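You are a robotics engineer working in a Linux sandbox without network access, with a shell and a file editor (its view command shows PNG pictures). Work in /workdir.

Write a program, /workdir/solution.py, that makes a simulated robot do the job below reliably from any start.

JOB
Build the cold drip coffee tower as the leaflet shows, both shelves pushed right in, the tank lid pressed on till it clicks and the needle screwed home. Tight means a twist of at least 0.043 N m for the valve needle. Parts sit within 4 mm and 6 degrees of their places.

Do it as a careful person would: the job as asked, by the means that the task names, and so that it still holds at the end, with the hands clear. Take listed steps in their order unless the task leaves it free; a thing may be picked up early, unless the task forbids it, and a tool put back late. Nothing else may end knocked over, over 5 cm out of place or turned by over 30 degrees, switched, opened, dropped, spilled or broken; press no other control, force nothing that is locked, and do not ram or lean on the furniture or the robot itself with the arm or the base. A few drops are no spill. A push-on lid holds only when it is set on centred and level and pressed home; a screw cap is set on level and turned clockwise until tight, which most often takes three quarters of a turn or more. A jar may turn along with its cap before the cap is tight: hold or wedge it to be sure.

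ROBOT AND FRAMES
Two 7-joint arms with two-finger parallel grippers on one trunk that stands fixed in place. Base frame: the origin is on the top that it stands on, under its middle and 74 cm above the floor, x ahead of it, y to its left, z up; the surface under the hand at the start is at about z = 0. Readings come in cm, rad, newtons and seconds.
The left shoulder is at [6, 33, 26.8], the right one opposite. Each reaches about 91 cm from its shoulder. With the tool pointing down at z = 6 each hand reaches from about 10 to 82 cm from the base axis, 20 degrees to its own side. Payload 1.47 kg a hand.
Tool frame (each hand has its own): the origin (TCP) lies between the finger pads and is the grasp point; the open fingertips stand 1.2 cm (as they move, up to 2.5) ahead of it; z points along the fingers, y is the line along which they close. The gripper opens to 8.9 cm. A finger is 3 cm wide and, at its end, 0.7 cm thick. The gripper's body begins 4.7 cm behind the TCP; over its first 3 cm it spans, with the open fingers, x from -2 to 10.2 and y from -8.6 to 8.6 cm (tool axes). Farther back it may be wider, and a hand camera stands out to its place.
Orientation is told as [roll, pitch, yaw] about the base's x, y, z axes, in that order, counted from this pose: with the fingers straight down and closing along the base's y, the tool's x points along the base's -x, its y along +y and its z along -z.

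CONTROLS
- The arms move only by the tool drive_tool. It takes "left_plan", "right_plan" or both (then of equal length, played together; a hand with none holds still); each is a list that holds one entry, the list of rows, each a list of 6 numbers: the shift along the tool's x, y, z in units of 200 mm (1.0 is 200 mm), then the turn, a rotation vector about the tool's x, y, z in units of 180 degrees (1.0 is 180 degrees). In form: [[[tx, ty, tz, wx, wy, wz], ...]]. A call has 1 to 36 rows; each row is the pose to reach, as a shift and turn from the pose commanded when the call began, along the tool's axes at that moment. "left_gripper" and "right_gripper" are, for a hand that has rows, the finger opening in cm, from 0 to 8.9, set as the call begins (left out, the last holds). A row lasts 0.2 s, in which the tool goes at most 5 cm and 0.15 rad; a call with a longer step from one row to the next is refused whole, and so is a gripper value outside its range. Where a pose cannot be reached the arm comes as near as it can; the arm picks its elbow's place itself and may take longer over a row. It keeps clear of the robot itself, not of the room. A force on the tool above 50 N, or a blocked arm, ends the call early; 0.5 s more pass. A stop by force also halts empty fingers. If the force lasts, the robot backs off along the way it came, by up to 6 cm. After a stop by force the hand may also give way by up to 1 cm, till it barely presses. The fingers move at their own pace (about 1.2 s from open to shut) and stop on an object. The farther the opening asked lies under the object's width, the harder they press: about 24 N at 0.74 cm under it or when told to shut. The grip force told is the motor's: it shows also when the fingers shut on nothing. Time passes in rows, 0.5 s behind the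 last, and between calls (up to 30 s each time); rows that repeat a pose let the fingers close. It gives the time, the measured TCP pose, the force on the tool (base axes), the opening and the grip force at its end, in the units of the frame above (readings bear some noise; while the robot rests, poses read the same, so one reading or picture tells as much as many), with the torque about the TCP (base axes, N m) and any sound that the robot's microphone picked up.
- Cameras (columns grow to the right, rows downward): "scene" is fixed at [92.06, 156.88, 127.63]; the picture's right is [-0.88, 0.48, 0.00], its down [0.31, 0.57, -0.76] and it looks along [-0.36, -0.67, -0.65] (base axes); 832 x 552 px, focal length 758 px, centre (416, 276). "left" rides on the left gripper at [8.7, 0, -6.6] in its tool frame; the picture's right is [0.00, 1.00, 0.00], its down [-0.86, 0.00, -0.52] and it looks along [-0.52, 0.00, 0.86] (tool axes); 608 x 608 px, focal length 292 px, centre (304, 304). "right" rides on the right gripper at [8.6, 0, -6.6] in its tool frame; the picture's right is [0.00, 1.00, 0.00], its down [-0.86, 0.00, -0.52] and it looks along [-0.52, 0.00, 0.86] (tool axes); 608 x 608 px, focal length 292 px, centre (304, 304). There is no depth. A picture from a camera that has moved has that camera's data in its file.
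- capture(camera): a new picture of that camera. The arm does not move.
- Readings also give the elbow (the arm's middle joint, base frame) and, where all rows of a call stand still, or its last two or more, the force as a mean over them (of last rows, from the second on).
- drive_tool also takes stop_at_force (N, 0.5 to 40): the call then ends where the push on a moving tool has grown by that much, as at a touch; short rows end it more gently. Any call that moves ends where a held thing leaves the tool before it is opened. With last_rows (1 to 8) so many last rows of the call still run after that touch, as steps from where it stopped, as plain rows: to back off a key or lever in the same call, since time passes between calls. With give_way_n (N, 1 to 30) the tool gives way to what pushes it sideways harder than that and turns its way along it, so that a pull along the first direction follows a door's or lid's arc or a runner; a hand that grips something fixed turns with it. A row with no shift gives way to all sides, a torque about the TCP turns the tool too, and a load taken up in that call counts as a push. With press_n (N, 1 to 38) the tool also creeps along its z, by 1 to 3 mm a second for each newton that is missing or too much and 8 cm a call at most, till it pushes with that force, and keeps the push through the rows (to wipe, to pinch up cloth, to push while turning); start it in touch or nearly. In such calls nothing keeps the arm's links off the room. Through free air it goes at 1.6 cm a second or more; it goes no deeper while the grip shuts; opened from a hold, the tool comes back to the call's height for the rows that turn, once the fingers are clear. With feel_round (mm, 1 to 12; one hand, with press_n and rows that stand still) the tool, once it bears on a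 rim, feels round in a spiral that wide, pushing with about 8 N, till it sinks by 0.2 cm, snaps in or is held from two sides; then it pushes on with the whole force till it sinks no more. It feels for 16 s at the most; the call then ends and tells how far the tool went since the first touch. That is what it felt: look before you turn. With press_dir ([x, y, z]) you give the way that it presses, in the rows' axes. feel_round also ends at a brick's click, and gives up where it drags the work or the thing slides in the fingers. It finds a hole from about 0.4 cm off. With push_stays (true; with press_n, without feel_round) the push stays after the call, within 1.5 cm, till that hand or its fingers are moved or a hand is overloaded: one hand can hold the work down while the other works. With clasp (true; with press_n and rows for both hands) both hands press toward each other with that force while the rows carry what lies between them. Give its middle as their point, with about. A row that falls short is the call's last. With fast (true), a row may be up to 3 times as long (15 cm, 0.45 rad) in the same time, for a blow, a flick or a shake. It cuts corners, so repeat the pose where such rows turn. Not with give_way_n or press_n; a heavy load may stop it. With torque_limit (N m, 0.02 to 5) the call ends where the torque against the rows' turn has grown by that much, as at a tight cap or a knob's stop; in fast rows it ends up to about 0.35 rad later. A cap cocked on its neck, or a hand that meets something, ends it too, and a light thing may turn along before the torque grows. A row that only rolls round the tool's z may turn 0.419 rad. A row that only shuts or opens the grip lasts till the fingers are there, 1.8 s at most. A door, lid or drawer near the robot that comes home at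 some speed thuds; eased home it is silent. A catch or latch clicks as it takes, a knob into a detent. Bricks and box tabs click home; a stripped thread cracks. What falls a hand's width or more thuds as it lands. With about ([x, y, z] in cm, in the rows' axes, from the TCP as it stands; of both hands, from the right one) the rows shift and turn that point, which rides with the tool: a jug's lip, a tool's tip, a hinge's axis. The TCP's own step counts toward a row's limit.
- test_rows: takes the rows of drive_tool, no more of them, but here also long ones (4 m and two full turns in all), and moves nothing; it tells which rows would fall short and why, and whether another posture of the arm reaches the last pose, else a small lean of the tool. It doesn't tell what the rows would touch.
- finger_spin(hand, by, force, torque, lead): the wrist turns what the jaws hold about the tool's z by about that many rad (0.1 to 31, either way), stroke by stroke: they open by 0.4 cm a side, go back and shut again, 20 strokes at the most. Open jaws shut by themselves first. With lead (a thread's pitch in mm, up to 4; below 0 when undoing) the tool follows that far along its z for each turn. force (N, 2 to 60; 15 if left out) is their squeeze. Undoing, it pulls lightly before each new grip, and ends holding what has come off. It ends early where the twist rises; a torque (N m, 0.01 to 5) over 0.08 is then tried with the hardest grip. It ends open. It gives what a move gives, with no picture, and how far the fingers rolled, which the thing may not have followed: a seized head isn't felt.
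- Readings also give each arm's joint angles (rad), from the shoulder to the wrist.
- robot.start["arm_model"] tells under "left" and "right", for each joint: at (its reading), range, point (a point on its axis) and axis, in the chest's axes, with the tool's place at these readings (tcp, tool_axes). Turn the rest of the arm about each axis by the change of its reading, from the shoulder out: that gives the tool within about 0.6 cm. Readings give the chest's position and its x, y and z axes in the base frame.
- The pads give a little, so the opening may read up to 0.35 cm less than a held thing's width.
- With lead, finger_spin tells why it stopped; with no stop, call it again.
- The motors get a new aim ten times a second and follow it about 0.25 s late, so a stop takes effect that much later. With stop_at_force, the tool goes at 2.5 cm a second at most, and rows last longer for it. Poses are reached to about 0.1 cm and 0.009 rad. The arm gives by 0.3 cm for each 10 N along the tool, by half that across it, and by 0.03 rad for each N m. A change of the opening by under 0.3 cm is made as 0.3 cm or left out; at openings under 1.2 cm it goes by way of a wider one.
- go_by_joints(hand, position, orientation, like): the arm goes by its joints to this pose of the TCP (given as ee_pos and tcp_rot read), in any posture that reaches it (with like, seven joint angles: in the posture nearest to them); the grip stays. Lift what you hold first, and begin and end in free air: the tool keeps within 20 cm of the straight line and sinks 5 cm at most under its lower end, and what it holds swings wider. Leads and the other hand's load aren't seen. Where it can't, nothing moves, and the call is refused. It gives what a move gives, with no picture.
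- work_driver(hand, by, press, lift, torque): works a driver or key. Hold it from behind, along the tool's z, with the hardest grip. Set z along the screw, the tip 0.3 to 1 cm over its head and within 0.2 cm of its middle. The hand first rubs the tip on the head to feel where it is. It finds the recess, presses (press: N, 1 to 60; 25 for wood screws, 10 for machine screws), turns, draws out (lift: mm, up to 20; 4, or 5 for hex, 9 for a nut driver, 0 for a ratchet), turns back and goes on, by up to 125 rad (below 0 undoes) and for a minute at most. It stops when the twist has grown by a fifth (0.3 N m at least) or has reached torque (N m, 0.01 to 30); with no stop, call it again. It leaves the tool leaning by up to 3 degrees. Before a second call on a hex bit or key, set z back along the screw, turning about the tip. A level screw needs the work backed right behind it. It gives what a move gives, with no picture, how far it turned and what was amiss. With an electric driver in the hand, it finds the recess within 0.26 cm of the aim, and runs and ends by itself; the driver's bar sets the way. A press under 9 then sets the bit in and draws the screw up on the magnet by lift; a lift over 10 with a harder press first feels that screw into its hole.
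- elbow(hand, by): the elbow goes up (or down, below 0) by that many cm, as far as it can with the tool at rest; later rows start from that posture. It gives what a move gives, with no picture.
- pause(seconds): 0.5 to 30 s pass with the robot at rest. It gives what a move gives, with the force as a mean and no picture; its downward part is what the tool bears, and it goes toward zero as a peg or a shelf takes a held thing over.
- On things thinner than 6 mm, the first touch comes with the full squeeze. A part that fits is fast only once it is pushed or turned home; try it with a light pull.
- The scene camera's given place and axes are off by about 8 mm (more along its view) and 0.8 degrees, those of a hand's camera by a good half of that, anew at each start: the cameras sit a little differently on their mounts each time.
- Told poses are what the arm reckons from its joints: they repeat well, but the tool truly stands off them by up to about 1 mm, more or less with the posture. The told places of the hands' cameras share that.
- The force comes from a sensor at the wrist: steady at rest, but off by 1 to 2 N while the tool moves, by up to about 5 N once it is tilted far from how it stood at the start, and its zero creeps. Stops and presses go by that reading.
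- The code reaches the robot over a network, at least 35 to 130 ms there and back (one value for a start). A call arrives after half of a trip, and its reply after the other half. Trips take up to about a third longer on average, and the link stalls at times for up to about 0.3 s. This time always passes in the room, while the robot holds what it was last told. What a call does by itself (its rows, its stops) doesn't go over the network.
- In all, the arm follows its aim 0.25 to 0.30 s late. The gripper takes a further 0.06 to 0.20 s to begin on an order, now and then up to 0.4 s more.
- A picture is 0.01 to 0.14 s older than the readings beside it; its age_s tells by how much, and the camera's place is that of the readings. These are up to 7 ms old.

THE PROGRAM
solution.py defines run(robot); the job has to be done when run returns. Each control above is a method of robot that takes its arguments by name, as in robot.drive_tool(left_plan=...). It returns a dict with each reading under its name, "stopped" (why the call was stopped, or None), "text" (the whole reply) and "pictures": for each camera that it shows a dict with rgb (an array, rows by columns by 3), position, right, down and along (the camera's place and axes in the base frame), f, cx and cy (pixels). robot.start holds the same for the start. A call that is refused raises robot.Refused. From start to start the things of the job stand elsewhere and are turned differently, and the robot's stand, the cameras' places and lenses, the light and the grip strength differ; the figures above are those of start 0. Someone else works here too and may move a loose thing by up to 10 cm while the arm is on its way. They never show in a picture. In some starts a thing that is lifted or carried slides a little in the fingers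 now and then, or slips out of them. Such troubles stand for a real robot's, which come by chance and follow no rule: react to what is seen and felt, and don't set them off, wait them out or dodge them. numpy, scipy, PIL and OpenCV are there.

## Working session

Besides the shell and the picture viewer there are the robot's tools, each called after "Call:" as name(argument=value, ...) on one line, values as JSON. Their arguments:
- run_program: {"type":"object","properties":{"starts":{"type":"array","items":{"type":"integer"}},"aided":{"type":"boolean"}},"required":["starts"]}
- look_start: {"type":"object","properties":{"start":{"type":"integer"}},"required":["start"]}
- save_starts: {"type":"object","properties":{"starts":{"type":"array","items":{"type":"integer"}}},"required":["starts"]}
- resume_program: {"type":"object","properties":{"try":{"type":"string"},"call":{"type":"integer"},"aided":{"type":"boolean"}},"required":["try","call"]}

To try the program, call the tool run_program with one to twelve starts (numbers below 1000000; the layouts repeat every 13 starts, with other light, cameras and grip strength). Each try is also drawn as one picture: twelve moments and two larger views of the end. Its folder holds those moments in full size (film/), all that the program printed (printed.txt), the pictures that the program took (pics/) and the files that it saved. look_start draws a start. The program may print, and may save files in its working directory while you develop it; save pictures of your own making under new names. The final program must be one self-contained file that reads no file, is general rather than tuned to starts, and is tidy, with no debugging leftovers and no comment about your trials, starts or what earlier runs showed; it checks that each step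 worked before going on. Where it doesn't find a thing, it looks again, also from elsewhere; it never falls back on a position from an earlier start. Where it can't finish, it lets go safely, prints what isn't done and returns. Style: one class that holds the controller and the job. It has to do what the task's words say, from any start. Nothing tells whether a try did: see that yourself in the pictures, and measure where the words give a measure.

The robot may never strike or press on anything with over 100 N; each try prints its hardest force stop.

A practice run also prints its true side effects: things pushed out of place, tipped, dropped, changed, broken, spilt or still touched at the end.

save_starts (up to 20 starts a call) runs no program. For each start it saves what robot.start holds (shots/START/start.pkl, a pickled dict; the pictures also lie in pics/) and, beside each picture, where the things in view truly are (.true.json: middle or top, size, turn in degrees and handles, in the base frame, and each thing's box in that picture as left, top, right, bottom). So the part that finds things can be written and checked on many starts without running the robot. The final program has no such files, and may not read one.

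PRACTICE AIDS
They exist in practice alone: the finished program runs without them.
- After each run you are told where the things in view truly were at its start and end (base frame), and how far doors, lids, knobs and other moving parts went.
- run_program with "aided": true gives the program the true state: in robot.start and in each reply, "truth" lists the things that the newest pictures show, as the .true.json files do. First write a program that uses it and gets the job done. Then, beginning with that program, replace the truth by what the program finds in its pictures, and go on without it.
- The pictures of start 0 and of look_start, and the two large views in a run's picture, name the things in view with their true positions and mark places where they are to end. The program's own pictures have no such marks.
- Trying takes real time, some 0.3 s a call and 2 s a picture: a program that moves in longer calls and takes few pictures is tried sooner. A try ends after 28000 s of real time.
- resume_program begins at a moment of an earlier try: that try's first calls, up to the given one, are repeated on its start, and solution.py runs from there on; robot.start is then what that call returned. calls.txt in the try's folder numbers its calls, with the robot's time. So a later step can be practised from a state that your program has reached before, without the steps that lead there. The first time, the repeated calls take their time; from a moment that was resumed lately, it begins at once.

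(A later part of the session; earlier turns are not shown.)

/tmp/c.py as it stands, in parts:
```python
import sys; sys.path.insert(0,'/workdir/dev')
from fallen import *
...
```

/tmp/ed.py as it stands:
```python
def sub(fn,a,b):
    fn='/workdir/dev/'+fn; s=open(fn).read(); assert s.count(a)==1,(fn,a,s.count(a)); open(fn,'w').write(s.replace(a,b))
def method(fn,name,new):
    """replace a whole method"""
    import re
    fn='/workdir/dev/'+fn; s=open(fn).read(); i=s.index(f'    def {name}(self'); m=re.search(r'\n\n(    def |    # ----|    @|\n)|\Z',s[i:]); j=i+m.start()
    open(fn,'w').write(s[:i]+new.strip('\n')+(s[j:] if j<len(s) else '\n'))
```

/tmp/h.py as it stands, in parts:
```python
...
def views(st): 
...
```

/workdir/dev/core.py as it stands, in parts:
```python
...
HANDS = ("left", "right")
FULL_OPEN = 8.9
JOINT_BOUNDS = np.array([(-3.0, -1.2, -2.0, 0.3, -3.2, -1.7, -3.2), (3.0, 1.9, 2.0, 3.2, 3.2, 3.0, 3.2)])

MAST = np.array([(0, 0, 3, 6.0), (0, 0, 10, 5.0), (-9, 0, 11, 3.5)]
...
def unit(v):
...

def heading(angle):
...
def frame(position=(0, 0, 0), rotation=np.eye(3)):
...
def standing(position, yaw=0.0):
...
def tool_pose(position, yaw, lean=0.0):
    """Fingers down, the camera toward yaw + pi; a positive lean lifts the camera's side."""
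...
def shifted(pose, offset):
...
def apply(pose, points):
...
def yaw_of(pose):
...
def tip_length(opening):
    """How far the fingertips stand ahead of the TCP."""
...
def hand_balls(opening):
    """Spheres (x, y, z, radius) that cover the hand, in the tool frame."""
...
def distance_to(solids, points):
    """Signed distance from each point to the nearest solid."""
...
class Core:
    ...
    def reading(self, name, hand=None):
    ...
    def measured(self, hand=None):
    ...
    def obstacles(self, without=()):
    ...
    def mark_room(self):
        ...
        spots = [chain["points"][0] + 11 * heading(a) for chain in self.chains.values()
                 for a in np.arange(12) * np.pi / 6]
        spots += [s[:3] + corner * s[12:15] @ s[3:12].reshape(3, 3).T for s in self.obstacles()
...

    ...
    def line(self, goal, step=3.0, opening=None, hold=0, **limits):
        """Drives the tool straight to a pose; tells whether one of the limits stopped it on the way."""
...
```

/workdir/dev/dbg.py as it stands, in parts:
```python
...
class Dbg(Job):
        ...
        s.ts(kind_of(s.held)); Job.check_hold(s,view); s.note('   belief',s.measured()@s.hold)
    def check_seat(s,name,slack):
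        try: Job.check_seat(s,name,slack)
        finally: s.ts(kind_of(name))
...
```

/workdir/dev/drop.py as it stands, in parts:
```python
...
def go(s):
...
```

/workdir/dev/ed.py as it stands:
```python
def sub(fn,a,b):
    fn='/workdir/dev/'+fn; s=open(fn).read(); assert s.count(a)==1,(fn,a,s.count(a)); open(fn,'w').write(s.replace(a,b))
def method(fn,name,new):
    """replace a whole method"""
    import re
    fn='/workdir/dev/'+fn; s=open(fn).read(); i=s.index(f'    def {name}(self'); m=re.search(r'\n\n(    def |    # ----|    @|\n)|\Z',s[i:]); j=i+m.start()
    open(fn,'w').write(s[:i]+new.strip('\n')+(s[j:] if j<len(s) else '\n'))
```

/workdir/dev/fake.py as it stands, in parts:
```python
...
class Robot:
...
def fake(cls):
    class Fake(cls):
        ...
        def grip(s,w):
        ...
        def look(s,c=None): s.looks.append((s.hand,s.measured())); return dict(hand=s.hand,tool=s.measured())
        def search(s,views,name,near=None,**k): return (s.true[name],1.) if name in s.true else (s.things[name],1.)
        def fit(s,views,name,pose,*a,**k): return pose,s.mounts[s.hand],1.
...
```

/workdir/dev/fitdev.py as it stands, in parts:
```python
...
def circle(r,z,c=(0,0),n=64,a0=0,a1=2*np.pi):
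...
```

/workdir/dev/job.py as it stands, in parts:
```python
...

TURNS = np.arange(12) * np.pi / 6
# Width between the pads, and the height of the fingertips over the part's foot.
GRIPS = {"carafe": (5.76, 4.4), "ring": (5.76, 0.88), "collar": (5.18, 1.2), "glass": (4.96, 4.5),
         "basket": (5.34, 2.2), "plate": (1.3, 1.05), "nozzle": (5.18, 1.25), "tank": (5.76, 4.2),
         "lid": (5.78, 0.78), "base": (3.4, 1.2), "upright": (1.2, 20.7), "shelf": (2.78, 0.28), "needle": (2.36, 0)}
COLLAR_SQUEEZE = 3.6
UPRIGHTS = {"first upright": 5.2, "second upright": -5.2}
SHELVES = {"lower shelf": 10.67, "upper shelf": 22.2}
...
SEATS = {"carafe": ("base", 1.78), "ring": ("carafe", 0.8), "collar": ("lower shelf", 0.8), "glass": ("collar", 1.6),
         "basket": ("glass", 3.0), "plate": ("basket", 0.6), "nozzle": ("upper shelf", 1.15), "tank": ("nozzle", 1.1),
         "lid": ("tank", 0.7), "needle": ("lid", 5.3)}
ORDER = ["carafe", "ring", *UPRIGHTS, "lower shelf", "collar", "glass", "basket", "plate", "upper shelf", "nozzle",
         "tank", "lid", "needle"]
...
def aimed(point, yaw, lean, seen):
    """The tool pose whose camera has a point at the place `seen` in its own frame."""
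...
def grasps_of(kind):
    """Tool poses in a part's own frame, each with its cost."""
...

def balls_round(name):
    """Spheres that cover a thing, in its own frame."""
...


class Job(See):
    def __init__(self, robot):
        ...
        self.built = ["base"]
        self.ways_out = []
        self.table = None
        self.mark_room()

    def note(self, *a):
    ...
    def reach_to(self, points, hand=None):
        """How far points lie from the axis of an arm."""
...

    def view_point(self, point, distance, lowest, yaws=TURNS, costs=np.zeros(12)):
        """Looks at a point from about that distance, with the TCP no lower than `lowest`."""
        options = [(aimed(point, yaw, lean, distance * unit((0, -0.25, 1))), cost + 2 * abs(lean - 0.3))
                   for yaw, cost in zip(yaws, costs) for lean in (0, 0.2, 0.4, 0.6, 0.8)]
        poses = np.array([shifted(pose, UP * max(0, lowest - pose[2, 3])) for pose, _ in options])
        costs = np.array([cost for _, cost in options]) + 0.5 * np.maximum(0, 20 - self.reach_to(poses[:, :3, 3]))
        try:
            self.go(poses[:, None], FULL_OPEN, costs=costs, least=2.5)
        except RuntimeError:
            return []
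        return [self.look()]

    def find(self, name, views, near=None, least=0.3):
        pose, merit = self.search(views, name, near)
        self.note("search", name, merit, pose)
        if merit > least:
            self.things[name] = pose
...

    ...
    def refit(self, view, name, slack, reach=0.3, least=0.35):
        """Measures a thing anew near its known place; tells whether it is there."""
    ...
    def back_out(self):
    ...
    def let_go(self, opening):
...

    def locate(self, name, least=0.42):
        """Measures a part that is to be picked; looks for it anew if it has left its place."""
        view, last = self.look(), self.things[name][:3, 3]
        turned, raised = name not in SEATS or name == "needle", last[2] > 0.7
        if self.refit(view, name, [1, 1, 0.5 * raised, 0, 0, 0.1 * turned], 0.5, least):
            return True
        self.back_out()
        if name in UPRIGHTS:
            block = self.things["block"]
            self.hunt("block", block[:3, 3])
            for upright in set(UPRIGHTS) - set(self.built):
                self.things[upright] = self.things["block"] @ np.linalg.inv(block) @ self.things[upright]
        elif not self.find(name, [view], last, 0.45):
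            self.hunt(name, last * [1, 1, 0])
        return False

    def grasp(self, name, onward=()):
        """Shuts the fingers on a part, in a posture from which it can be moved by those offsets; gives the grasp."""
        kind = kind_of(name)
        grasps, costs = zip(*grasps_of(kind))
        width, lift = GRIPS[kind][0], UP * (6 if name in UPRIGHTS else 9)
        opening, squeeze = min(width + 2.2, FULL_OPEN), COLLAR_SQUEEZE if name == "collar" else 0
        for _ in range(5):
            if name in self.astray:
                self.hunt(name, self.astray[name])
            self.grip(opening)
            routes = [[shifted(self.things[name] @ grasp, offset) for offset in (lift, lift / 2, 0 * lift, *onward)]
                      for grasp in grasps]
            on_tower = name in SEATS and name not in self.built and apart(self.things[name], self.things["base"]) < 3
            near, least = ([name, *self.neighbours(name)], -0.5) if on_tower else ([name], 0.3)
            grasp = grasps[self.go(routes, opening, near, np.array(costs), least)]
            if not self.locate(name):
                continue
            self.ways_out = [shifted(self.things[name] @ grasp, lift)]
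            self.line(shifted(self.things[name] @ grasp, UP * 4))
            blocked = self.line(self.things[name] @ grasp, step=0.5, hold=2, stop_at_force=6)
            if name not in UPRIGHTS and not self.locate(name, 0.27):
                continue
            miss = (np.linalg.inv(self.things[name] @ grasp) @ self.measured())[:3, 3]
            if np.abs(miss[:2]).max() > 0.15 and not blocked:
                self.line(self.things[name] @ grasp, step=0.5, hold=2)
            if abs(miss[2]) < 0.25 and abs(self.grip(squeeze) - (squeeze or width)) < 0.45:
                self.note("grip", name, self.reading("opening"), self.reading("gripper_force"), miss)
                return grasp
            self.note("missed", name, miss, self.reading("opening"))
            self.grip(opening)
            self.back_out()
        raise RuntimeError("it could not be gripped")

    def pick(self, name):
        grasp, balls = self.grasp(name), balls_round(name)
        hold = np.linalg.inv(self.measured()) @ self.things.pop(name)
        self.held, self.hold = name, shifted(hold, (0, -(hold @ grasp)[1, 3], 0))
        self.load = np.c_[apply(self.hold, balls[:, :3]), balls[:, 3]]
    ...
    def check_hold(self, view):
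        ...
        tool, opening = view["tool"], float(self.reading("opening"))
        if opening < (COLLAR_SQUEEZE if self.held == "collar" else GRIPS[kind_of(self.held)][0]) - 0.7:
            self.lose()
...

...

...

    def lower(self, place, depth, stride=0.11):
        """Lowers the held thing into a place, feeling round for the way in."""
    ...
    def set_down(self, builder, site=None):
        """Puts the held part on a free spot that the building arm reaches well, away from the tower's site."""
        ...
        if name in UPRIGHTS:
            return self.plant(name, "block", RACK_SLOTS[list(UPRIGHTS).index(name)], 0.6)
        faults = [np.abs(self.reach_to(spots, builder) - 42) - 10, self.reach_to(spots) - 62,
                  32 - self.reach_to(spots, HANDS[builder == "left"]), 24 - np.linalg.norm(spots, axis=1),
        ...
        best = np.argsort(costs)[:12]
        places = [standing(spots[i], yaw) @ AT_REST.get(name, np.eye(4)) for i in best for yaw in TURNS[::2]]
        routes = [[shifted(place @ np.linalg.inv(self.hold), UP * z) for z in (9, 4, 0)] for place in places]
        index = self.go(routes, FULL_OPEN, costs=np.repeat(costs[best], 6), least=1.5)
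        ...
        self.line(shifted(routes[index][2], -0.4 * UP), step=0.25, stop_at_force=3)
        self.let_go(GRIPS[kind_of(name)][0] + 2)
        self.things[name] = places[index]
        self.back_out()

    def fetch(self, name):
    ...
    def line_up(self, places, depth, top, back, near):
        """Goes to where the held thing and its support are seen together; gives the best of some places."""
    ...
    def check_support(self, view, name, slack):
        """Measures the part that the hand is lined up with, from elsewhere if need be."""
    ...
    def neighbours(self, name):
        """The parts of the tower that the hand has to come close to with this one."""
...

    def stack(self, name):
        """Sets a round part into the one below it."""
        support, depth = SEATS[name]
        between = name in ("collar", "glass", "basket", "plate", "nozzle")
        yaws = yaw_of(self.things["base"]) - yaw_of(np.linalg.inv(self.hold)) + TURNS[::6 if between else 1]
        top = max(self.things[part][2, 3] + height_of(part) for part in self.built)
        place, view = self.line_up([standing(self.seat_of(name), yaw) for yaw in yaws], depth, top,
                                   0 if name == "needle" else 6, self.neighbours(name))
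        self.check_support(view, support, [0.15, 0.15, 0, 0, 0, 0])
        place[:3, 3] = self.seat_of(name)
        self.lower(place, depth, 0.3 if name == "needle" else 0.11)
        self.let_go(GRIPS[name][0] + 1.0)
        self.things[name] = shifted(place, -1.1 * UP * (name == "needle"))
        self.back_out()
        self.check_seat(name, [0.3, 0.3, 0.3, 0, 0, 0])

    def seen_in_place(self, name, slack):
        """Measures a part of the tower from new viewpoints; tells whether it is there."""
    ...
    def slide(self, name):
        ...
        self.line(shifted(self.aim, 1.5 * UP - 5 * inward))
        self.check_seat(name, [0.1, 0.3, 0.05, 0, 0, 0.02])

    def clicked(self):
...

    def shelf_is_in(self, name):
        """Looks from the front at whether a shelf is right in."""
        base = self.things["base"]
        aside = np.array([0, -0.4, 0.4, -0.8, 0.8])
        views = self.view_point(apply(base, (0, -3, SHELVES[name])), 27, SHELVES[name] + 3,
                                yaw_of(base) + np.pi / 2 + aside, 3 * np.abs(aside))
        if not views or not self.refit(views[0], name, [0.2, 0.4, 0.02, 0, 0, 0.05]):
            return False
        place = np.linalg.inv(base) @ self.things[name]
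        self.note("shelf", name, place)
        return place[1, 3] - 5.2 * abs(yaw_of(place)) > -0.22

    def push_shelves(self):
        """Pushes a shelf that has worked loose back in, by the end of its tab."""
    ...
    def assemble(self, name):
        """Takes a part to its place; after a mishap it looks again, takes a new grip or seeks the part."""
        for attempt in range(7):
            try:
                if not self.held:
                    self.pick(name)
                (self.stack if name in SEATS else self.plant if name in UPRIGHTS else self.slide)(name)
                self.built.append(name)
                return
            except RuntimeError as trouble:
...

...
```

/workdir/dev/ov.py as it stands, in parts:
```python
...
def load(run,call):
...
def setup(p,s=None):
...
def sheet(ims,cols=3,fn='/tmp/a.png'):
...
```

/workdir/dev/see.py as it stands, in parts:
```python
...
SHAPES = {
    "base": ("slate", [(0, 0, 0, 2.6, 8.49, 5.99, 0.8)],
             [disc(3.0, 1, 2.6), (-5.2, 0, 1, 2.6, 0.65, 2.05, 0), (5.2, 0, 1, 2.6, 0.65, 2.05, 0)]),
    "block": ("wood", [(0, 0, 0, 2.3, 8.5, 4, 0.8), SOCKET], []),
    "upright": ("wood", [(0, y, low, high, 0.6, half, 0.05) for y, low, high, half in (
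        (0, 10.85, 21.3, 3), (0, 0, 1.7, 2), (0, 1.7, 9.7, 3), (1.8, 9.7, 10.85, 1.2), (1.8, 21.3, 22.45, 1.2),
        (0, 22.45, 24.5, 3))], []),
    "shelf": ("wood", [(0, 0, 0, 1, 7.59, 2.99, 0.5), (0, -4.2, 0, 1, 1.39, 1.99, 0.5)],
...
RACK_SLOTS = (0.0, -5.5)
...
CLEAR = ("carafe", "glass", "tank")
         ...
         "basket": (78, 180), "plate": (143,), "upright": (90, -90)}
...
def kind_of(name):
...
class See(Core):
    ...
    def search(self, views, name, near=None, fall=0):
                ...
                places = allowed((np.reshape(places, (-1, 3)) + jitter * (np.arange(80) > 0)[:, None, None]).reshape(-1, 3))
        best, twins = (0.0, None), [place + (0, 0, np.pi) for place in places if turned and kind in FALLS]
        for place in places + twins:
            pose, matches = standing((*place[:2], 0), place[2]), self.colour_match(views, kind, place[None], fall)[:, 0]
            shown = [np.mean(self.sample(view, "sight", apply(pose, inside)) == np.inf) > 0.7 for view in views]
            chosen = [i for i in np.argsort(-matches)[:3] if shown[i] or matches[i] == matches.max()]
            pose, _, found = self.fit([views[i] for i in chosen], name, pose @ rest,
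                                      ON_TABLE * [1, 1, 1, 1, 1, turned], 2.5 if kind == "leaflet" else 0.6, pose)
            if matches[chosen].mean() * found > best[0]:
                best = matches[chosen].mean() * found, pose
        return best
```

View /tmp/a.png

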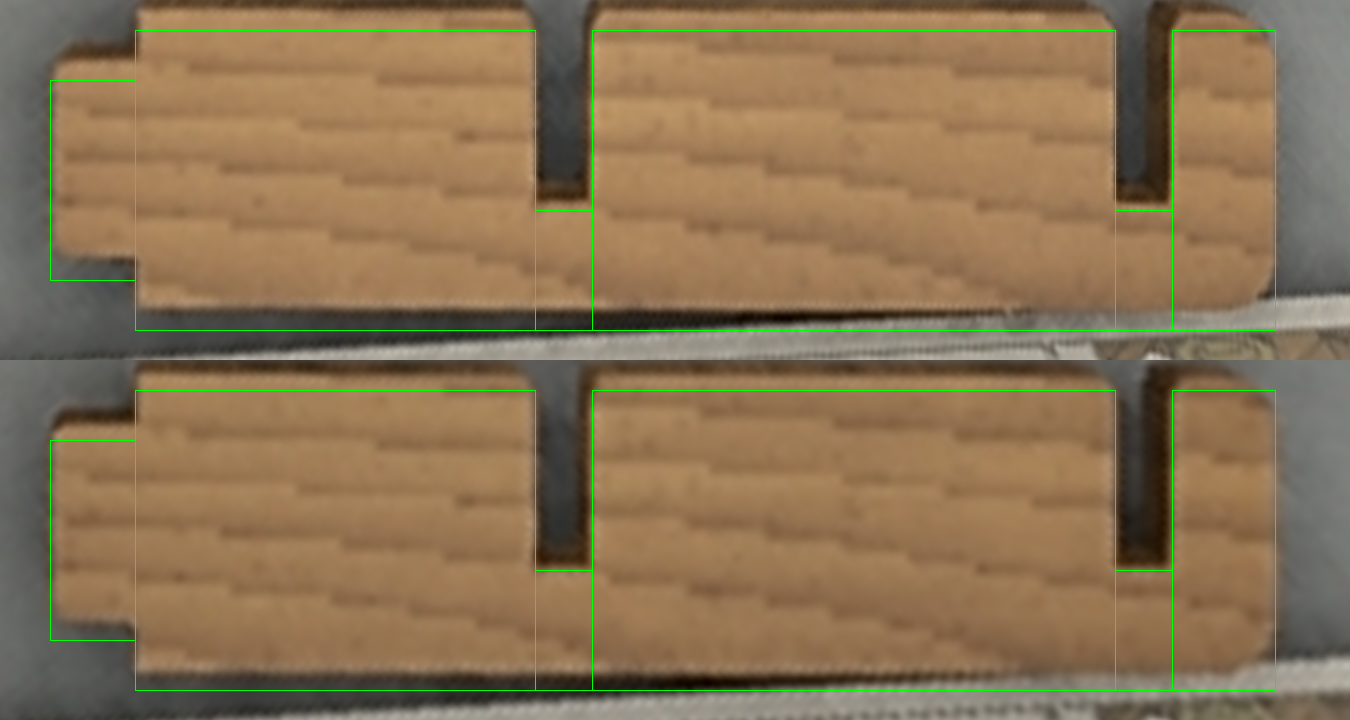

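```bash
cd /workdir; cat > /tmp/e.py <<'E'
import sys; sys.path.insert(0,'/workdir/dev')
from ed import *
sub('see.py','''(0, 10.85, 21.3, 3), (0, 0, 1.7, 2), (0, 1.7, 9.7, 3), (1.8, 9.7, 10.85, 1.2), (1.8, 21.3, 22.45, 1.2),
        (0, 22.45, 24.5, 3))], []),''','''(0, 10.85, 21.3, 3), (0, 0, 1.7, 2), (0, 1.7, 9.7, 3), (1.95, 9.7, 10.85, 1.05), (1.95, 21.3, 22.45, 1.05),
        (0, 22.45, 23.6, 3), (0, 23.6, 24.5, 2.1))], []),''')
sub('see.py','''        best, twins = (0.0, None), [place + (0, 0, np.pi) for place in places if turned and kind in FALLS]
        for place in places + twins:
''','''        best = 0.0, None
        if turned and kind in FALLS:
            # Colours tell little about which way a fallen part points.
            places = [place + (0, 0, np.pi) for place in places[1:]] + places[1:] + [places[0] + (0, 0, a) for a in TURNS]
        for place in places:
''')
sub('see.py','''            pose, _, found = self.fit([views[i] for i in chosen], name, pose @ rest,
                                      ON_TABLE * [1, 1, 1, 1, 1, turned], 2.5 if kind == "leaflet" else 0.6, pose)
            if matches[chosen].mean() * found > best[0]:
                best = matches[chosen].mean() * found, pose
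''','''            fitted, _, found = self.fit([views[i] for i in chosen], name, pose @ rest, ON_TABLE * [1, 1, 1, 1, 1, 2 * turned],
                                        2.5 if kind == "leaflet" else 1.0 if fall else 0.6, pose)
            pose = fitted @ np.linalg.inv(rest)
            merit = found * self.colour_match(views, kind, np.array([[*pose[:2, 3], yaw_of(pose)]]), fall)[chosen].mean()
            if merit > best[0]:
                best = merit, fitted
''')
sub('job.py','TURNS = np.arange(12) * np.pi / 6\n','')
sub('core.py','FULL_OPEN = 8.9\n','FULL_OPEN = 8.9\nTURNS = np.arange(12) * np.pi / 6\n')
sub('core.py','for a in np.arange(12) * np.pi / 6]','for a in TURNS]')
E
python3 /tmp/e.py; python3 /tmp/c.py 0 > /tmp/1.txt & python3 /tmp/c.py 1 >/tmp/2.txt; wait; sort /tmp/1.txt /tmp/2.txt | grep -v "^ring\|^nozzle\|^collar\|^plate\|^lid" | awk '{k=$1; $1=""; a[k]=a[k] " |" $0} END{for(k in a) print k, a[k]}'
cat > /tmp/u.py <<'E'
import sys; sys.path.insert(0,'/workdir/dev')
from surv import *
for run in [r for r in RUNS if r.startswith('044')]:
    log=open(f'/workdir/runs/{run}/log.txt').read(); out=[]
    for m in re.finditer(r'#(\d+) (refit|hold) (\w+ upright) ([\d.]+) \[(.*?)\]',log):
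        p=load(run,m.group(1)); s,v=setup(p); name=m.group(3)
        if m.group(2)=='refit':
            P=s.things[name]; Q,_,f=s.fit([v],name,P,[1,1,0,0,0,.1] if P[2,3]<.7 else [.2,.2,.3,0,0,.02],.5 if P[2,3]<.7 else .3); old=np.array(m.group(5).split(),float)@P[:3,:3]; new=(Q-P)[:3,3]@P[:3,:3]
            out.append(f"r {m.group(4)} {old[0]:.2f} {old[1]:.2f} > {f:.2f} {new[0]:.2f} {new[1]:.2f}")
        elif not out[-1].startswith('h'):
            E=v['tool']@s.hold; Q,_,f=s.fit([v],name,E,[0.3,0.05,0.005,0.01,0.1,0.01],.3,v['tool']); out.append(f"h {m.group(4)} > {f:.2f}")
    print(run[-2:],' | '.join(out))
E
python3 /tmp/u.py
```

```text
basket  | t0 40 0:0.60 78:0.10? 180:0.11? | t0 41 0:0.74 | t0 46 0:0.61 78:0.16? 180:0.07? | t0 50 0:0.74 78:0.10? 180:0.05? | t180 44 0:0.06? 78:0.34 180:0.45 | t78 43 0:0.06? 78:0.28? 180:0.21? | t78 47 0:0.05? 78:0.11? 180:0.12? | t78 48 0:0.06? 78:0.41 180:0.22?
tank  | t0 41 0:0.72 90:0.32? 180:0.68 | t0 47 0:0.73 90:0.30? 180:0.62 | t38 40 0:0.49? 90:0.29? 180:0.17 | t90 43 0:0.34 90:0.70 180:0.25? | t90 44 0:0.37? 90:0.74 180:0.56 | t90 46 0:0.34? 90:0.67 180:0.37? | t90 48 0:0.40 90:0.75 180:0.34? | t90 50 0:0.35 90:0.75 180:0.38
upright  | t0 40 0:0.20? 90:0.17? -90:0.13? | t0 43 0:0.51 90:0.11? -90:0.13? | t0 46 0:0.55 90:0.16? -90:0.15? | t0 48 0:0.41 90:0.07? -90:0.09? | t90 44 0:0.34? 90:0.28 -90:0.38 | t90 50 0:0.14? 90:0.38 -90:0.65
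glass  | t0 44 0:0.64 90:0.19 180:0.65 | t0 48 0:0.87 90:0.18? 180:0.73 | t90 40 0:0.28 90:0.33 180:0.30? | t90 41 0:0.36 90:0.56 180:0.42 | t90 43 0:0.33 90:0.56 180:0.33? | t90 46 0:0.14? 90:0.36 180:0.30? | t90 47 0:0.25 90:0.51 180:0.25 | t90 50 0:0.17? 90:0.45 180:0.22?
carafe  | t0 46 0:0.49 90:0.12? 180:0.48 | t0 48 0:0.60 90:0.15? 180:0.57 | t180 40 0:0.35 90:0.26? 180:0.46 | t90 41 0:0.32 90:0.66 180:0.41 | t90 43 0:0.19? 90:0.55 180:0.23? | t90 44 0:0.36 90:0.65 180:0.40? | t90 47 0:0.27 90:0.57 180:0.25
26 r 0.68 0.00 0.06 > 0.72 -0.01 0.08 | h 0.82 > 0.88 | r 0.90 0.00 -0.10 > 0.91 0.02 -0.04 | r 0.72 -0.02 0.32 > 0.71 -0.03 0.13 | h 0.88 > 0.87 | r 0.90 -0.03 0.07 > 0.92 -0.03 0.07
27 r 0.89 -0.07 0.04 > 0.83 -0.06 0.04 | h 0.85 > 0.84 | r 0.90 0.00 0.05 > 0.90 -0.00 0.04 | r 0.79 -0.00 -0.21 > 0.80 -0.00 -0.28 | h 0.89 > 0.94 | r 0.87 0.04 0.05 > 0.89 0.04 0.06
30 r 0.90 0.02 0.02 > 0.88 0.03 0.04 | h 0.86 > 0.84 | r 0.94 0.00 0.02 > 0.88 0.01 -0.02 | r 0.85 -0.01 0.17 > 0.86 -0.01 -0.00 | h 0.86 > 0.91 | r 0.91 0.02 0.07 > 0.92 0.03 0.01
33 
34 r 0.78 -0.01 0.06 > 0.78 -0.01 0.06 | h 0.85 > 0.82 | r 0.91 -0.07 0.02 > 0.88 -0.08 0.01 | r 0.78 -0.01 0.30 > 0.76 -0.01 0.11 | h 0.85 > 0.67 | r 0.89 0.02 -0.01 > 0.00 0.00 0.00
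35 r 0.85 0.07 0.19 > 0.83 0.07 0.14 | h 0.94 > 0.90 | r 0.89 0.03 0.06 > 0.89 0.02 0.06 | r 0.82 0.06 0.21 > 0.82 0.05 0.13 | h 0.96 > 0.91 | r 0.88 0.07 0.01 > 0.89 0.07 0.03
36 r 0.84 0.04 0.06 > 0.83 0.04 -0.03 | h 0.82 > 0.83 | r 0.90 -0.02 0.04 > 0.88 -0.03 -0.01 | r 0.84 -0.02 -0.10 > 0.81 -0.03 -0.23 | h 0.86 > 0.92 | r 0.85 -0.08 -0.05 > 0.87 -0.08 -0.03
37 r 0.83 0.06 0.16 > 0.85 0.04 0.01 | h 0.88 > 0.88 | r 0.92 -0.00 0.04 > 0.85 -0.02 0.03 | r 0.82 0.06 0.22 > 0.79 0.05 -0.01 | h 0.86 > 0.80 | r 0.90 0.03 -0.01 > 0.87 0.02 -0.04
38 
```

```bash
cd /workdir; grep -n "refit second upright\|refit lower shelf 0.00\|refit upper shelf" runs/044_start34/log.txt | cut -c1-100; cat > /tmp/b.py <<'E'
import sys; sys.path.insert(0,'/workdir/dev')
from surv import *
log=open('/workdir/runs/044_start34/log.txt').read(); ims=[]
for c,name in [(re.findall(r'#(\d+) refit second upright',log)[-1],'second upright')]+[(c,'lower shelf') for c in re.findall(r'#(\d+) refit lower shelf 0.00',log)]:
    p=load('044_start34',c); s,v=setup(p); a=p['rgb'].copy(); a[v['sight']<np.inf]//=2; print(c,len(s.visible_edges(v,name,s.things[name])),s.camera(v)[:3,3],s.things['leaflet'][:3,3],s.things[name][:3,3])
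    for x,y in s.project(v,apply(s.things[name],rims(kind_of(name))[:,:3])): cv2.circle(a,(int(x),int(y)),1,(255,0,0),-1)
    ims.append(cv2.resize(a,(400,400)))
sheet(ims)
E
python3 /tmp/b.py
```

```text
60:#113 refit second upright 0.78 [-0.06  0.29  0.  ] [8.64 7.77 0.60 y10.4 t0.0]
68:#132 refit second upright 0.89 [ 0.02  0.01 -0.18] [34.48 15.82 0.72 y42.3 t0.0]
134:#254 refit upper shelf 0.93 [ 0.01 -0.01  0.  ] [45.71 -2.04 0.00 y-135.4 t0.0]
135:#257 refit upper shelf 0.83 [ 0.06 -0.03  0.  ] [45.77 -2.07 0.00 y-135.5 t0.0]
146:#277 refit upper shelf 0.94 [-0.07  0.06  0.  ] [38.24 19.37 22.17 y42.2 t0.0]
159:#296 refit upper shelf 0.90 [ 0.01 -0.01  0.  ] [38.25 19.36 22.17 y42.2 t0.0]
231:#517 refit lower shelf 0.00 [0. 0. 0.] [38.27 19.36 10.60 y42.3 t0.0]
233:#527 refit lower shelf 0.00 [0. 0. 0.] [38.27 19.36 10.60 y42.3 t0.0]
236:#529 refit lower shelf 0.00 [0. 0. 0.] [38.27 19.36 10.60 y42.3 t0.0]
238:#539 refit lower shelf 0.00 [0. 0. 0.] [38.27 19.36 10.60 y42.3 t0.0]
241:#541 refit lower shelf 0.00 [0. 0. 0.] [38.27 19.36 10.60 y42.3 t0.0]
246:#556 refit upper shelf 0.78 [ 0.09  0.01 -0.  ] [38.34 19.37 22.17 y42.0 t0.0]
132 0 [39.93  9.26 36.88] [33.67 58.24 13.25] [34.46 15.81  0.9 ]
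517 0 [40.49 24.8  35.73] [33.67 58.24 13.25] [38.27 19.36 10.6 ]
527 0 [40.41 24.79 35.77] [33.67 58.24 13.25] [38.27 19.36 10.6 ]
529 0 [40.43 24.81 35.78] [33.67 58.24 13.25] [38.27 19.36 10.6 ]
539 0 [40.48 24.73 35.71] [33.67 58.24 13.25] [38.27 19.36 10.6 ]
541 0 [40.47 24.75 35.73] [33.67 58.24 13.25] [38.27 19.36 10.6 ]
```

View /tmp/a.png

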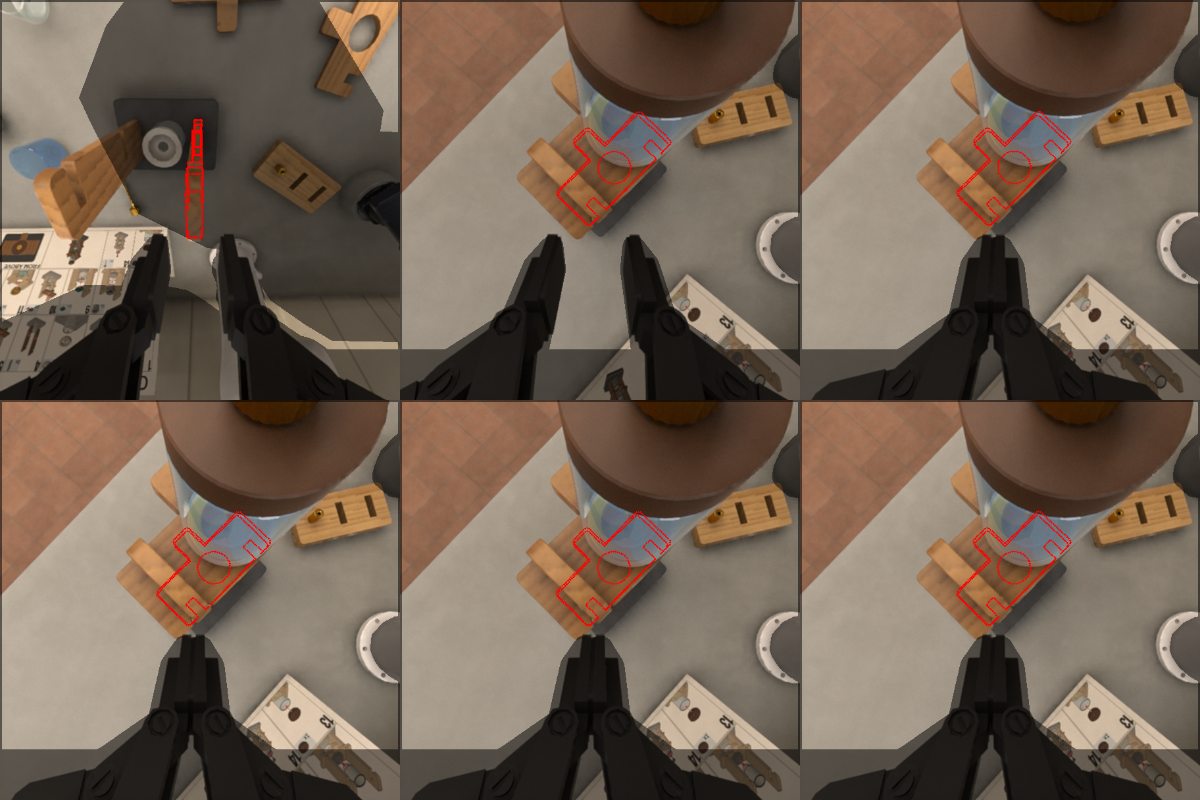

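```bash
cd /workdir; cat > /tmp/e.py <<'E'
import sys; sys.path.insert(0,'/workdir/dev')
from ed import *
sub('job.py','"needle": ("lid", 5.3)}','"needle": ("lid", 6.4)}')
sub('job.py','''def balls_round(name):''','''def has_fallen(name, pose):
    return kind_of(name) in FALLS and pose[2, 2] < 0.9


def girth(kind):
    return 2 * SHAPES[kind][1][0][5]


def righted(kind, hold):
    """The most nearly upright pose on the table to which the hand can turn a fallen part, if any."""
    balls, square = hand_balls(girth(kind)), standing((0, 0, 0), np.arctan2(hold[1, 0], hold[1, 1]))
    for fall in (0, 85, -85) if height_of(kind) > 3 else (40, -40, 55, -55, 70, -70):
        rest = resting(kind, fall) @ square
        if min(apply(rest @ np.linalg.inv(hold), balls[:, :3])[:, 2] - balls[:, 3]) > 0.15:
            return rest
    return None


def righting_grasps(kind, pose):
    """Grasps of a fallen part across its waist, leaning toward its top so that it can be turned up."""
    waist, grasps = apply(pose, waist_of(kind)), []
    corner, tip = waist - UP * min(waist[2] - 0.25, 1.3), tip_length(COLLAR_SQUEEZE if kind == "collar" else girth(kind))
    for bearing in TURNS if pose[2, 2] < -0.99 else [np.arctan2(pose[1, 2], pose[0, 2])]:
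        for lean in (1.1, 0.95, 0.8, -0.45, -0.6):
            tool = tool_pose(corner, bearing + np.pi * (lean < 0), lean) @ frame((1.5 * np.sign(lean), 0, -tip))
            rest = righted(kind, np.linalg.inv(tool) @ pose)
            if rest is not None:
                grasps.append((np.linalg.inv(pose) @ tool, 12 * np.arccos(rest[2, 2]) + abs(lean - 0.95)))
    return grasps


def balls_round(name):''')
sub('job.py','''        self.ways_out = []
        self.table = None
''','''        self.ways_out = []
        self.table = None
        self.width, self.fallen = 0.0, False
''')
method('job.py','view_point','''
    def view_point(self, point, distance, lowest, yaws=TURNS, costs=np.zeros(12)):
        """Looks at a point from about that distance, with the TCP no lower than `lowest`."""
        options = [(aimed(point, yaw, lean, distance * unit((0, -0.25, 1))), cost + 2 * abs(lean - 0.3))
                   for yaw, cost in zip(yaws, costs) for lean in (-0.3, 0, 0.2, 0.4, 0.6, 0.8, 1.0)]
        poses = np.array([shifted(pose, UP * max(0, lowest - pose[2, 3])) for pose, _ in options])
        targets = point + UP + 2.5 * np.array([heading(angle) for angle in TURNS[::2]])
        rays = np.linspace(targets, (poses @ CAMERA)[:, None, :3, 3], 30)[4:]
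        screened = (distance_to(self.obstacles(["leaflet"]), rays) < 0).any(axis=0).mean(axis=1)
        costs = np.array([cost for _, cost in options]) + 8 * screened + 0.5 * np.maximum(0, 20 - self.reach_to(poses[:, :3, 3]))
        try:
            self.go(poses[:, None], FULL_OPEN, costs=costs, least=2.5)
        except RuntimeError:
            return []
        return [self.look()]
''')
sub('job.py','''        pose, merit = self.search(views, name, near)
''','''        merit, pose = self.search(views, name, near)
''')
method('job.py','hunt','''
    def recognise(self, views, name, near=None):
        """The merit and the pose of the likeliest way in which a thing stands or lies on the table."""
        finds = [(self.search(views, name, near, fall), fall) for fall in (0, *FALLS.get(kind_of(name), ()))]
        self.note("recognise", name, *[f"{fall}:{merit:.2f}" for (merit, _), fall in finds])
        return max(((merit * (0.87 if fall == 180 else 1), pose) for (merit, pose), fall in finds), key=lambda find: find[0])

    def free_slots(self, name):
        """The poses in which an upright can stand in the parts block."""
        slots = [self.things["block"] @ standing((x, 0, 0.6), yaw) for yaw in (0, np.pi) for x in RACK_SLOTS]
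        return [slot for slot in slots if all(apart(slot, self.things[other]) > 2 for other in UPRIGHTS if other != name)]

    def in_berth(self, views, name):
        """Tells whether a missing part is in its place on the tower or in the parts block, and notes where."""
        berths = self.free_slots(name)[:2] if name in UPRIGHTS else []
        if name in ORDER and ORDER.index(name) == len(self.built) - 1:
            berths.append(self.place_of(name))
        for berth in berths:
            inside, colours, _ = probes(kind_of(name))
            points = apply(berth @ np.linalg.inv(resting(kind_of(name))), inside)
            pose, _, found = self.fit(views, name, berth, [0.3, 0.3, 0.4, 0, 0, 0])
            self.note("berth", name, found, [np.mean(self.sample(view, "labels", points) == colours) for view in views])
            if found > 0.55 and (name in CLEAR or any(np.mean(self.sample(view, "labels", points) == colours) > 0.5 for view in views)):
                self.things[name] = pose
                return True
        return False

    def hunt(self, name, last):
        """Looks for a thing round the place where it last was, then all over the table."""
        self.things.pop(name, None)
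        self.astray[name], close, best = last, 26 + height_of(name), (0.0, None)
        middle = self.things["base"][:3, 3] if "base" in self.things else last
        around = [middle + radius * heading(angle) for radius in (22, 48) for angle in TURNS[1::2]]
        spots = [(last, close + 10), (last, 50)] + [(spot, 50) for spot in sorted(around, key=lambda spot: np.linalg.norm(spot - last))]
        for count, (spot, distance) in enumerate(spots):
            views = self.view_point(spot, distance, 0.7 * distance, yaw_of(self.aim) + (TURNS if count != 1 else TURNS[[0, 1, 2, 3, 9, 10, 11]]))
            if self.in_berth(views, name):
                break
            merit, pose = self.recognise(views, name)
            if merit > 0.2:
                views += self.view_point(pose[:3, 3], close, 0.7 * close, yaw_of(self.aim) + TURNS[[0, 1, 2, 3, 9, 10, 11]])
                best = max(best, self.recognise(views, name, pose[:3, 3]), key=lambda find: find[0])
            if best[0] > max(0.28, 0.45 - 0.05 * count):
                self.things[name] = best[1]
                break
        else:
            raise RuntimeError(f"the {name} is nowhere to be seen")
        self.note("hunted", name, self.things[name])
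        del self.astray[name]
'''.replace("yaw_of(self.aim) + (TURNS if count != 1 else TURNS[[0, 1, 2, 3, 9, 10, 11]])","self.other_yaws() if count == 1 else TURNS").replace("yaw_of(self.aim) + TURNS[[0, 1, 2, 3, 9, 10, 11]]","self.other_yaws()"))
sub('job.py','''    def find(self, name''','''    def other_yaws(self):
        """Yaws that show a thing from another side than the hand sees it now."""
        return yaw_of(self.aim) + np.pi + TURNS[3:10]

    def find(self, name''')
method('job.py','locate','''
    def locate(self, name, least=0.42):
        """Measures a part that is to be picked; looks for it anew if it has left its place."""
        view, last, fallen = self.look(), self.things[name][:3, 3], has_fallen(name, self.things[name])
        turned, raised = fallen or name not in SEATS or name == "needle", last[2] > 0.7 and not fallen
        if self.refit(view, name, [1, 1, 0.5 * raised, 0, 0, 0.1 * turned], 0.5, 0.25 if fallen else least):
            return True
        self.back_out()
        if name in UPRIGHTS:
            self.follow_block()
        self.hunt(name, last * [1, 1, 0])
        return False

    def follow_block(self):
        """Finds the parts block anew, and with it the uprights that stand in it."""
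        before = self.things["block"]
        racked = {name: self.things.pop(name) for name in UPRIGHTS
                  if name in self.things and apart(self.things[name], before) < 6}
        try:
            self.things["rack"] = before
            self.hunt("block", before[:3, 3])
        finally:
            del self.things["rack"]
            self.things.setdefault("block", before)
            self.things.update({name: self.things["block"] @ np.linalg.inv(before) @ pose for name, pose in racked.items()})
''')
method('job.py','grasp','''
    def grasp(self, name, onward=()):
        """Shuts the fingers on a part, in a posture from which it can be moved by those offsets; gives the grasp."""
        kind, squeeze = kind_of(name), COLLAR_SQUEEZE if name == "collar" else 0
        for _ in range(5):
            if name in self.astray:
                self.hunt(name, self.astray[name])
            self.fallen = has_fallen(name, self.things[name])
            self.width = girth(kind) if self.fallen else GRIPS[kind][0]
            grasps, costs = zip(*(righting_grasps(kind, self.things[name]) if self.fallen else grasps_of(kind)))
            opening, lift = min(self.width + 2.2, FULL_OPEN), UP * (6 if name in UPRIGHTS and not self.fallen else 9)
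            self.grip(opening)
            routes = [[shifted(self.things[name] @ grasp, offset) for offset in (lift, lift / 2, 0 * lift, *onward)]
                      for grasp in grasps]
            on_tower = name in SEATS and apart(self.things[name], self.things["base"]) < 3
            near, least = ([name, *self.neighbours(name)], -0.5) if on_tower else ([name], 0.3)
            grasp = grasps[self.go(routes, opening, near, np.array(costs), least)]
            if not self.locate(name):
                continue
            self.ways_out = [shifted(self.things[name] @ grasp, lift)]
            self.line(shifted(self.things[name] @ grasp, UP * 4))
            blocked = self.line(self.things[name] @ grasp, step=0.5, hold=2, stop_at_force=6)
            if name not in UPRIGHTS and not self.fallen and not self.locate(name, 0.27):
                continue
            miss = (self.measured() - self.things[name] @ grasp)[:3, 3]
            if np.abs(miss[:2]).max() > 0.15 and not blocked:
                self.line(self.things[name] @ grasp, step=0.5, hold=2)
            if abs(miss[2]) < 0.25 and abs(self.grip(squeeze) - (squeeze or self.width)) < 0.45:
                self.note("grip", name, self.reading("opening"), self.reading("gripper_force"), miss)
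                return grasp
            self.note("missed", name, miss, self.reading("opening"))
            self.grip(opening)
            self.back_out()
            if name != "base":
                self.astray[name] = self.things[name][:3, 3] * [1, 1, 0]
        raise RuntimeError("it could not be gripped")
''')
sub('job.py','''        if opening < (COLLAR_SQUEEZE if self.held == "collar" else GRIPS[kind_of(self.held)][0]) - 0.7:''','''        if opening < (COLLAR_SQUEEZE if self.held == "collar" else self.width) - 0.7:''')
sub('job.py','''            return self.plant(name, "block", RACK_SLOTS[list(UPRIGHTS).index(name)], 0.6)
''','''            return self.plant(name, "block")
''')
sub('job.py','''        places = [standing(spots[i], yaw) @ AT_REST.get(name, np.eye(4)) for i in best for yaw in TURNS[::2]]
''','''        rest = righted(name, self.hold) if self.fallen else None
        rest = resting(kind_of(name)) if rest is None else rest
        places = [standing(spots[i], yaw) @ rest for i in best for yaw in TURNS[::2]]
''')
sub('job.py','''        self.let_go(GRIPS[kind_of(name)][0] + 2)
        self.things[name] = places[index]
        self.back_out()
''','''        self.let_go(self.width + 2)
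        self.things[name] = places[index]
        self.back_out()
        if has_fallen(name, rest):
            self.astray[name] = places[index][:3, 3] * [1, 1, 0]
''')
method('job.py','seat_of','''
    def place_of(self, name):
        """Where a part belongs, going by the part that bears it."""
        if name in SEATS:
            support, depth = SEATS[name]
            return frame(self.things[support][:3, 3] + UP * (height_of(support) - depth))
        return self.things["base"] @ frame((UPRIGHTS[name], 0, 0.9) if name in UPRIGHTS else UP * SHELVES[name])

    def is_placed(self, name):
        return name in self.things and np.abs(self.things[name] - self.place_of(name))[:3, 3].max() < 0.35
''')
method('job.py','stack','''
    def stack(self, name):
        """Sets a round part into the one below it; the needle is let go a little short of its thread."""
        (support, depth), short = SEATS[name], 1.1 * (name == "needle")
        between = name in ("collar", "glass", "basket", "plate", "nozzle")
        yaws = yaw_of(self.things["base"]) - yaw_of(np.linalg.inv(self.hold)) + TURNS[::6 if between else 1]
        top = max(self.things[part][2, 3] + height_of(part) for part in self.built)
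        place, view = self.line_up([standing(self.place_of(name)[:3, 3] + short * UP, yaw) for yaw in yaws],
                                   depth - short, top, 0 if short else 6, self.neighbours(name))
        self.check_support(view, support, [0.15, 0.15, 0, 0, 0, 0])
        place[:3, 3] = self.place_of(name)[:3, 3]
        self.lower(shifted(place, short * UP), depth - short, 0.3 if short else 0.11)
        self.let_go(self.width + 1.0)
        self.things[name] = place
        self.back_out()
''')
method('job.py','check_seat','''
    def check_seat(self, name):
        slack = {"upright": [0.2, 0.2, 0.3, 0, 0, 0.02], "shelf": [0.1, 0.3, 0.05, 0, 0, 0.02]}.get(kind_of(name), [0.3, 0.3, 0.3, 0, 0, 0])
        if not self.refit(self.look(), name, slack) and not self.seen_in_place(name, slack):
            self.astray[name] = self.things.pop(name)[:3, 3] * [1, 1, 0]
            raise RuntimeError("it is not to be seen in its place")
        if not self.is_placed(name):
            raise RuntimeError("it does not sit right")
''')
method('job.py','plant','''
    def plant(self, name, support="base"):
        """Stands an upright in its slot of the base, or back in the parts block."""
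        places = [self.place_of(name)] if support == "base" else self.free_slots(name)
        place, view = self.line_up(places, 1.7, height_of(support), 0, [support, "carafe", "ring"])
        slot = np.linalg.inv(self.things[support]) @ place
        self.check_support(view, support, [0.05, 0.05, 0, 0, 0, 0.002])
        self.lower(self.things[support] @ slot, 1.7)
        self.let_go(self.width + 1.8)
        self.things[name], self.ways_out = self.things[support] @ slot, []
        self.line(self.aim @ frame(-7 * UP))
''')
sub('job.py','''        self.check_seat(name, [0.1, 0.3, 0.05, 0, 0, 0.02])
''','')
sub('job.py','''        for attempt in range(7):
            try:
                if not self.held:
                    self.pick(name)
                (self.stack if name in SEATS else self.plant if name in UPRIGHTS else self.slide)(name)
                self.built.append(name)
''','''        for attempt in range(9):
            try:
                if name in self.astray:
                    self.hunt(name, self.astray[name])
                if not self.is_placed(name):
                    if not self.held:
                        self.pick(name)
                    if self.fallen and name in SEATS:
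                        self.set_down(self.hand)
                        continue
                    (self.stack if name in SEATS else self.plant if name in UPRIGHTS else self.slide)(name)
                self.check_seat(name)
                self.built.append(name)
''')
method('job.py','shelf_is_in','''
    def shelf_is_in(self, name):
        """Looks from the front at whether a shelf is right in."""
        base, yaws = self.things["base"], TURNS
        for _ in range(3):
            views = self.view_point(apply(base, (0, -3.5, SHELVES[name])), 27, SHELVES[name] + 3, yaws)
            if views and self.refit(views[0], name, [0.2, 0.4, 0.02, 0, 0, 0.05]):
                place = np.linalg.inv(base) @ self.things[name]
                self.note("shelf", name, place)
                return place[1, 3] - 5.2 * abs(yaw_of(place)) > -0.22
            yaws = self.other_yaws()
        return False
''')
sub('dbg.py','''    def check_seat(s,name,slack):
        try: Job.check_seat(s,name,slack)''','''    def check_seat(s,name):
        try: Job.check_seat(s,name)''')
sub('fake.py',"def search(s,views,name,near=None,**k): return (s.true[name],1.) if name in s.true else (s.things[name],1.)","def search(s,views,name,near=None,fall=0): return (0.,None) if fall else (1.,s.true[name] if name in s.true else s.things[name])")
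E
python3 /tmp/e.py; cat > /tmp/b.py <<'E'
import sys; sys.path.insert(0,'/workdir/dev')
from job import *
for k,fs in FALLS.items():
    for f in fs:
        P=resting(k,f); G=righting_grasps(k,P); B=hand_balls(girth(k)); Bo=hand_balls(min(8.9,girth(k)+2.2)); out=[]
        for g,c in G[:5]:
            T=P@g; r=righted(k,np.linalg.inv(g)); body=[11,12,24,25,26,27,28,29,30,31,32,33]
            o=f"lean{np.arcsin(T[2,0]):.2f}>{np.degrees(np.arccos(r[2,2])):.0f} tb{min(apply(T,B[:,:3])[:,2]-B[:,3]):.1f} own{min(distance_to(solids(SHAPES[k][1]),apply(g,B[body,:3]))-B[body,3]):.1f}"
            if o not in out: out.append(o)
        print(k,f,' | '.join(out))
E
python3 /tmp/b.py
```

```text
carafe 90 lean1.10>0 tb1.7 own1.4 | lean0.95>0 tb1.8 own1.1 | lean0.80>0 tb1.8 own1.1 | lean-0.45>0 tb1.8 own2.0 | lean-0.60>0 tb1.8 own1.5
carafe 180 lean1.10>85 tb2.5 own1.9 | lean0.95>85 tb2.5 own1.3 | lean-0.45>85 tb2.5 own1.3 | lean-0.60>85 tb2.5 own0.9
ring 90 lean1.10>40 tb1.7 own4.4 | lean0.95>40 tb1.8 own3.8 | lean0.80>40 tb1.8 own3.3 | lean-0.45>40 tb1.8 own2.5 | lean-0.60>40 tb1.8 own2.8
ring 180 
collar 90 lean1.10>40 tb1.5 own4.7 | lean0.95>40 tb1.6 own4.2 | lean0.80>40 tb1.6 own3.7 | lean-0.45>40 tb1.6 own3.0 | lean-0.60>40 tb1.7 own3.2
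collar 180 
glass 90 lean1.10>0 tb1.3 own2.9 | lean0.95>0 tb1.4 own2.5 | lean0.80>0 tb1.4 own2.3 | lean-0.45>0 tb1.4 own2.5 | lean-0.60>0 tb1.4 own2.3
glass 180 lean1.10>85 tb1.1 own2.8 | lean0.95>85 tb1.1 own2.5 | lean-0.60>85 tb1.2 own1.5
nozzle 90 lean1.10>40 tb1.5 own4.5 | lean0.95>40 tb1.5 own3.9 | lean0.80>40 tb1.5 own3.5 | lean-0.45>40 tb1.5 own2.8 | lean-0.60>40 tb1.5 own3.0
nozzle 180 
tank 90 lean1.10>0 tb1.7 own1.9 | lean0.95>0 tb1.8 own1.6 | lean0.80>0 tb1.8 own1.4 | lean-0.45>0 tb1.8 own2.0 | lean-0.60>0 tb1.8 own1.6
tank 180 lean1.10>85 tb1.9 own2.0 | lean0.95>85 tb1.9 own1.6 | lean-0.45>85 tb1.9 own0.9 | lean-0.60>85 tb1.9 own1.1
lid 90 lean1.10>40 tb1.8 own4.4 | lean0.95>40 tb1.8 own3.8 | lean0.80>40 tb1.8 own3.3 | lean-0.45>40 tb1.8 own2.5 | lean-0.60>40 tb1.8 own2.7
lid 180 
basket 78 lean1.10>0 tb1.7 own5.0 | lean0.95>0 tb1.7 own4.5 | lean0.80>0 tb1.7 own3.9 | lean-0.45>0 tb1.7 own2.9 | lean-0.60>0 tb1.7 own3.3
basket 180 lean1.10>85 tb0.4 own3.0 | lean0.95>85 tb0.4 own2.6 | lean-0.60>85 tb0.5 own2.3
plate 143 lean1.10>40 tb0.6 own3.6 | lean0.95>55 tb0.6 own3.4 | lean0.80>55 tb0.6 own3.3 | lean-0.60>70 tb0.6 own3.4
upright 90 lean1.10>0 tb0.4 own1.9 | lean0.95>0 tb0.4 own2.8 | lean0.80>0 tb0.5 own3.8 | lean-0.45>0 tb0.4 own3.3 | lean-0.60>0 tb0.5 own2.4
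upright -90 lean1.10>0 tb0.4 own1.9 | lean0.95>0 tb0.4 own2.8 | lean0.80>0 tb0.5 own3.8 | lean-0.45>0 tb0.4 own3.3 | lean-0.60>0 tb0.5 own2.4
```

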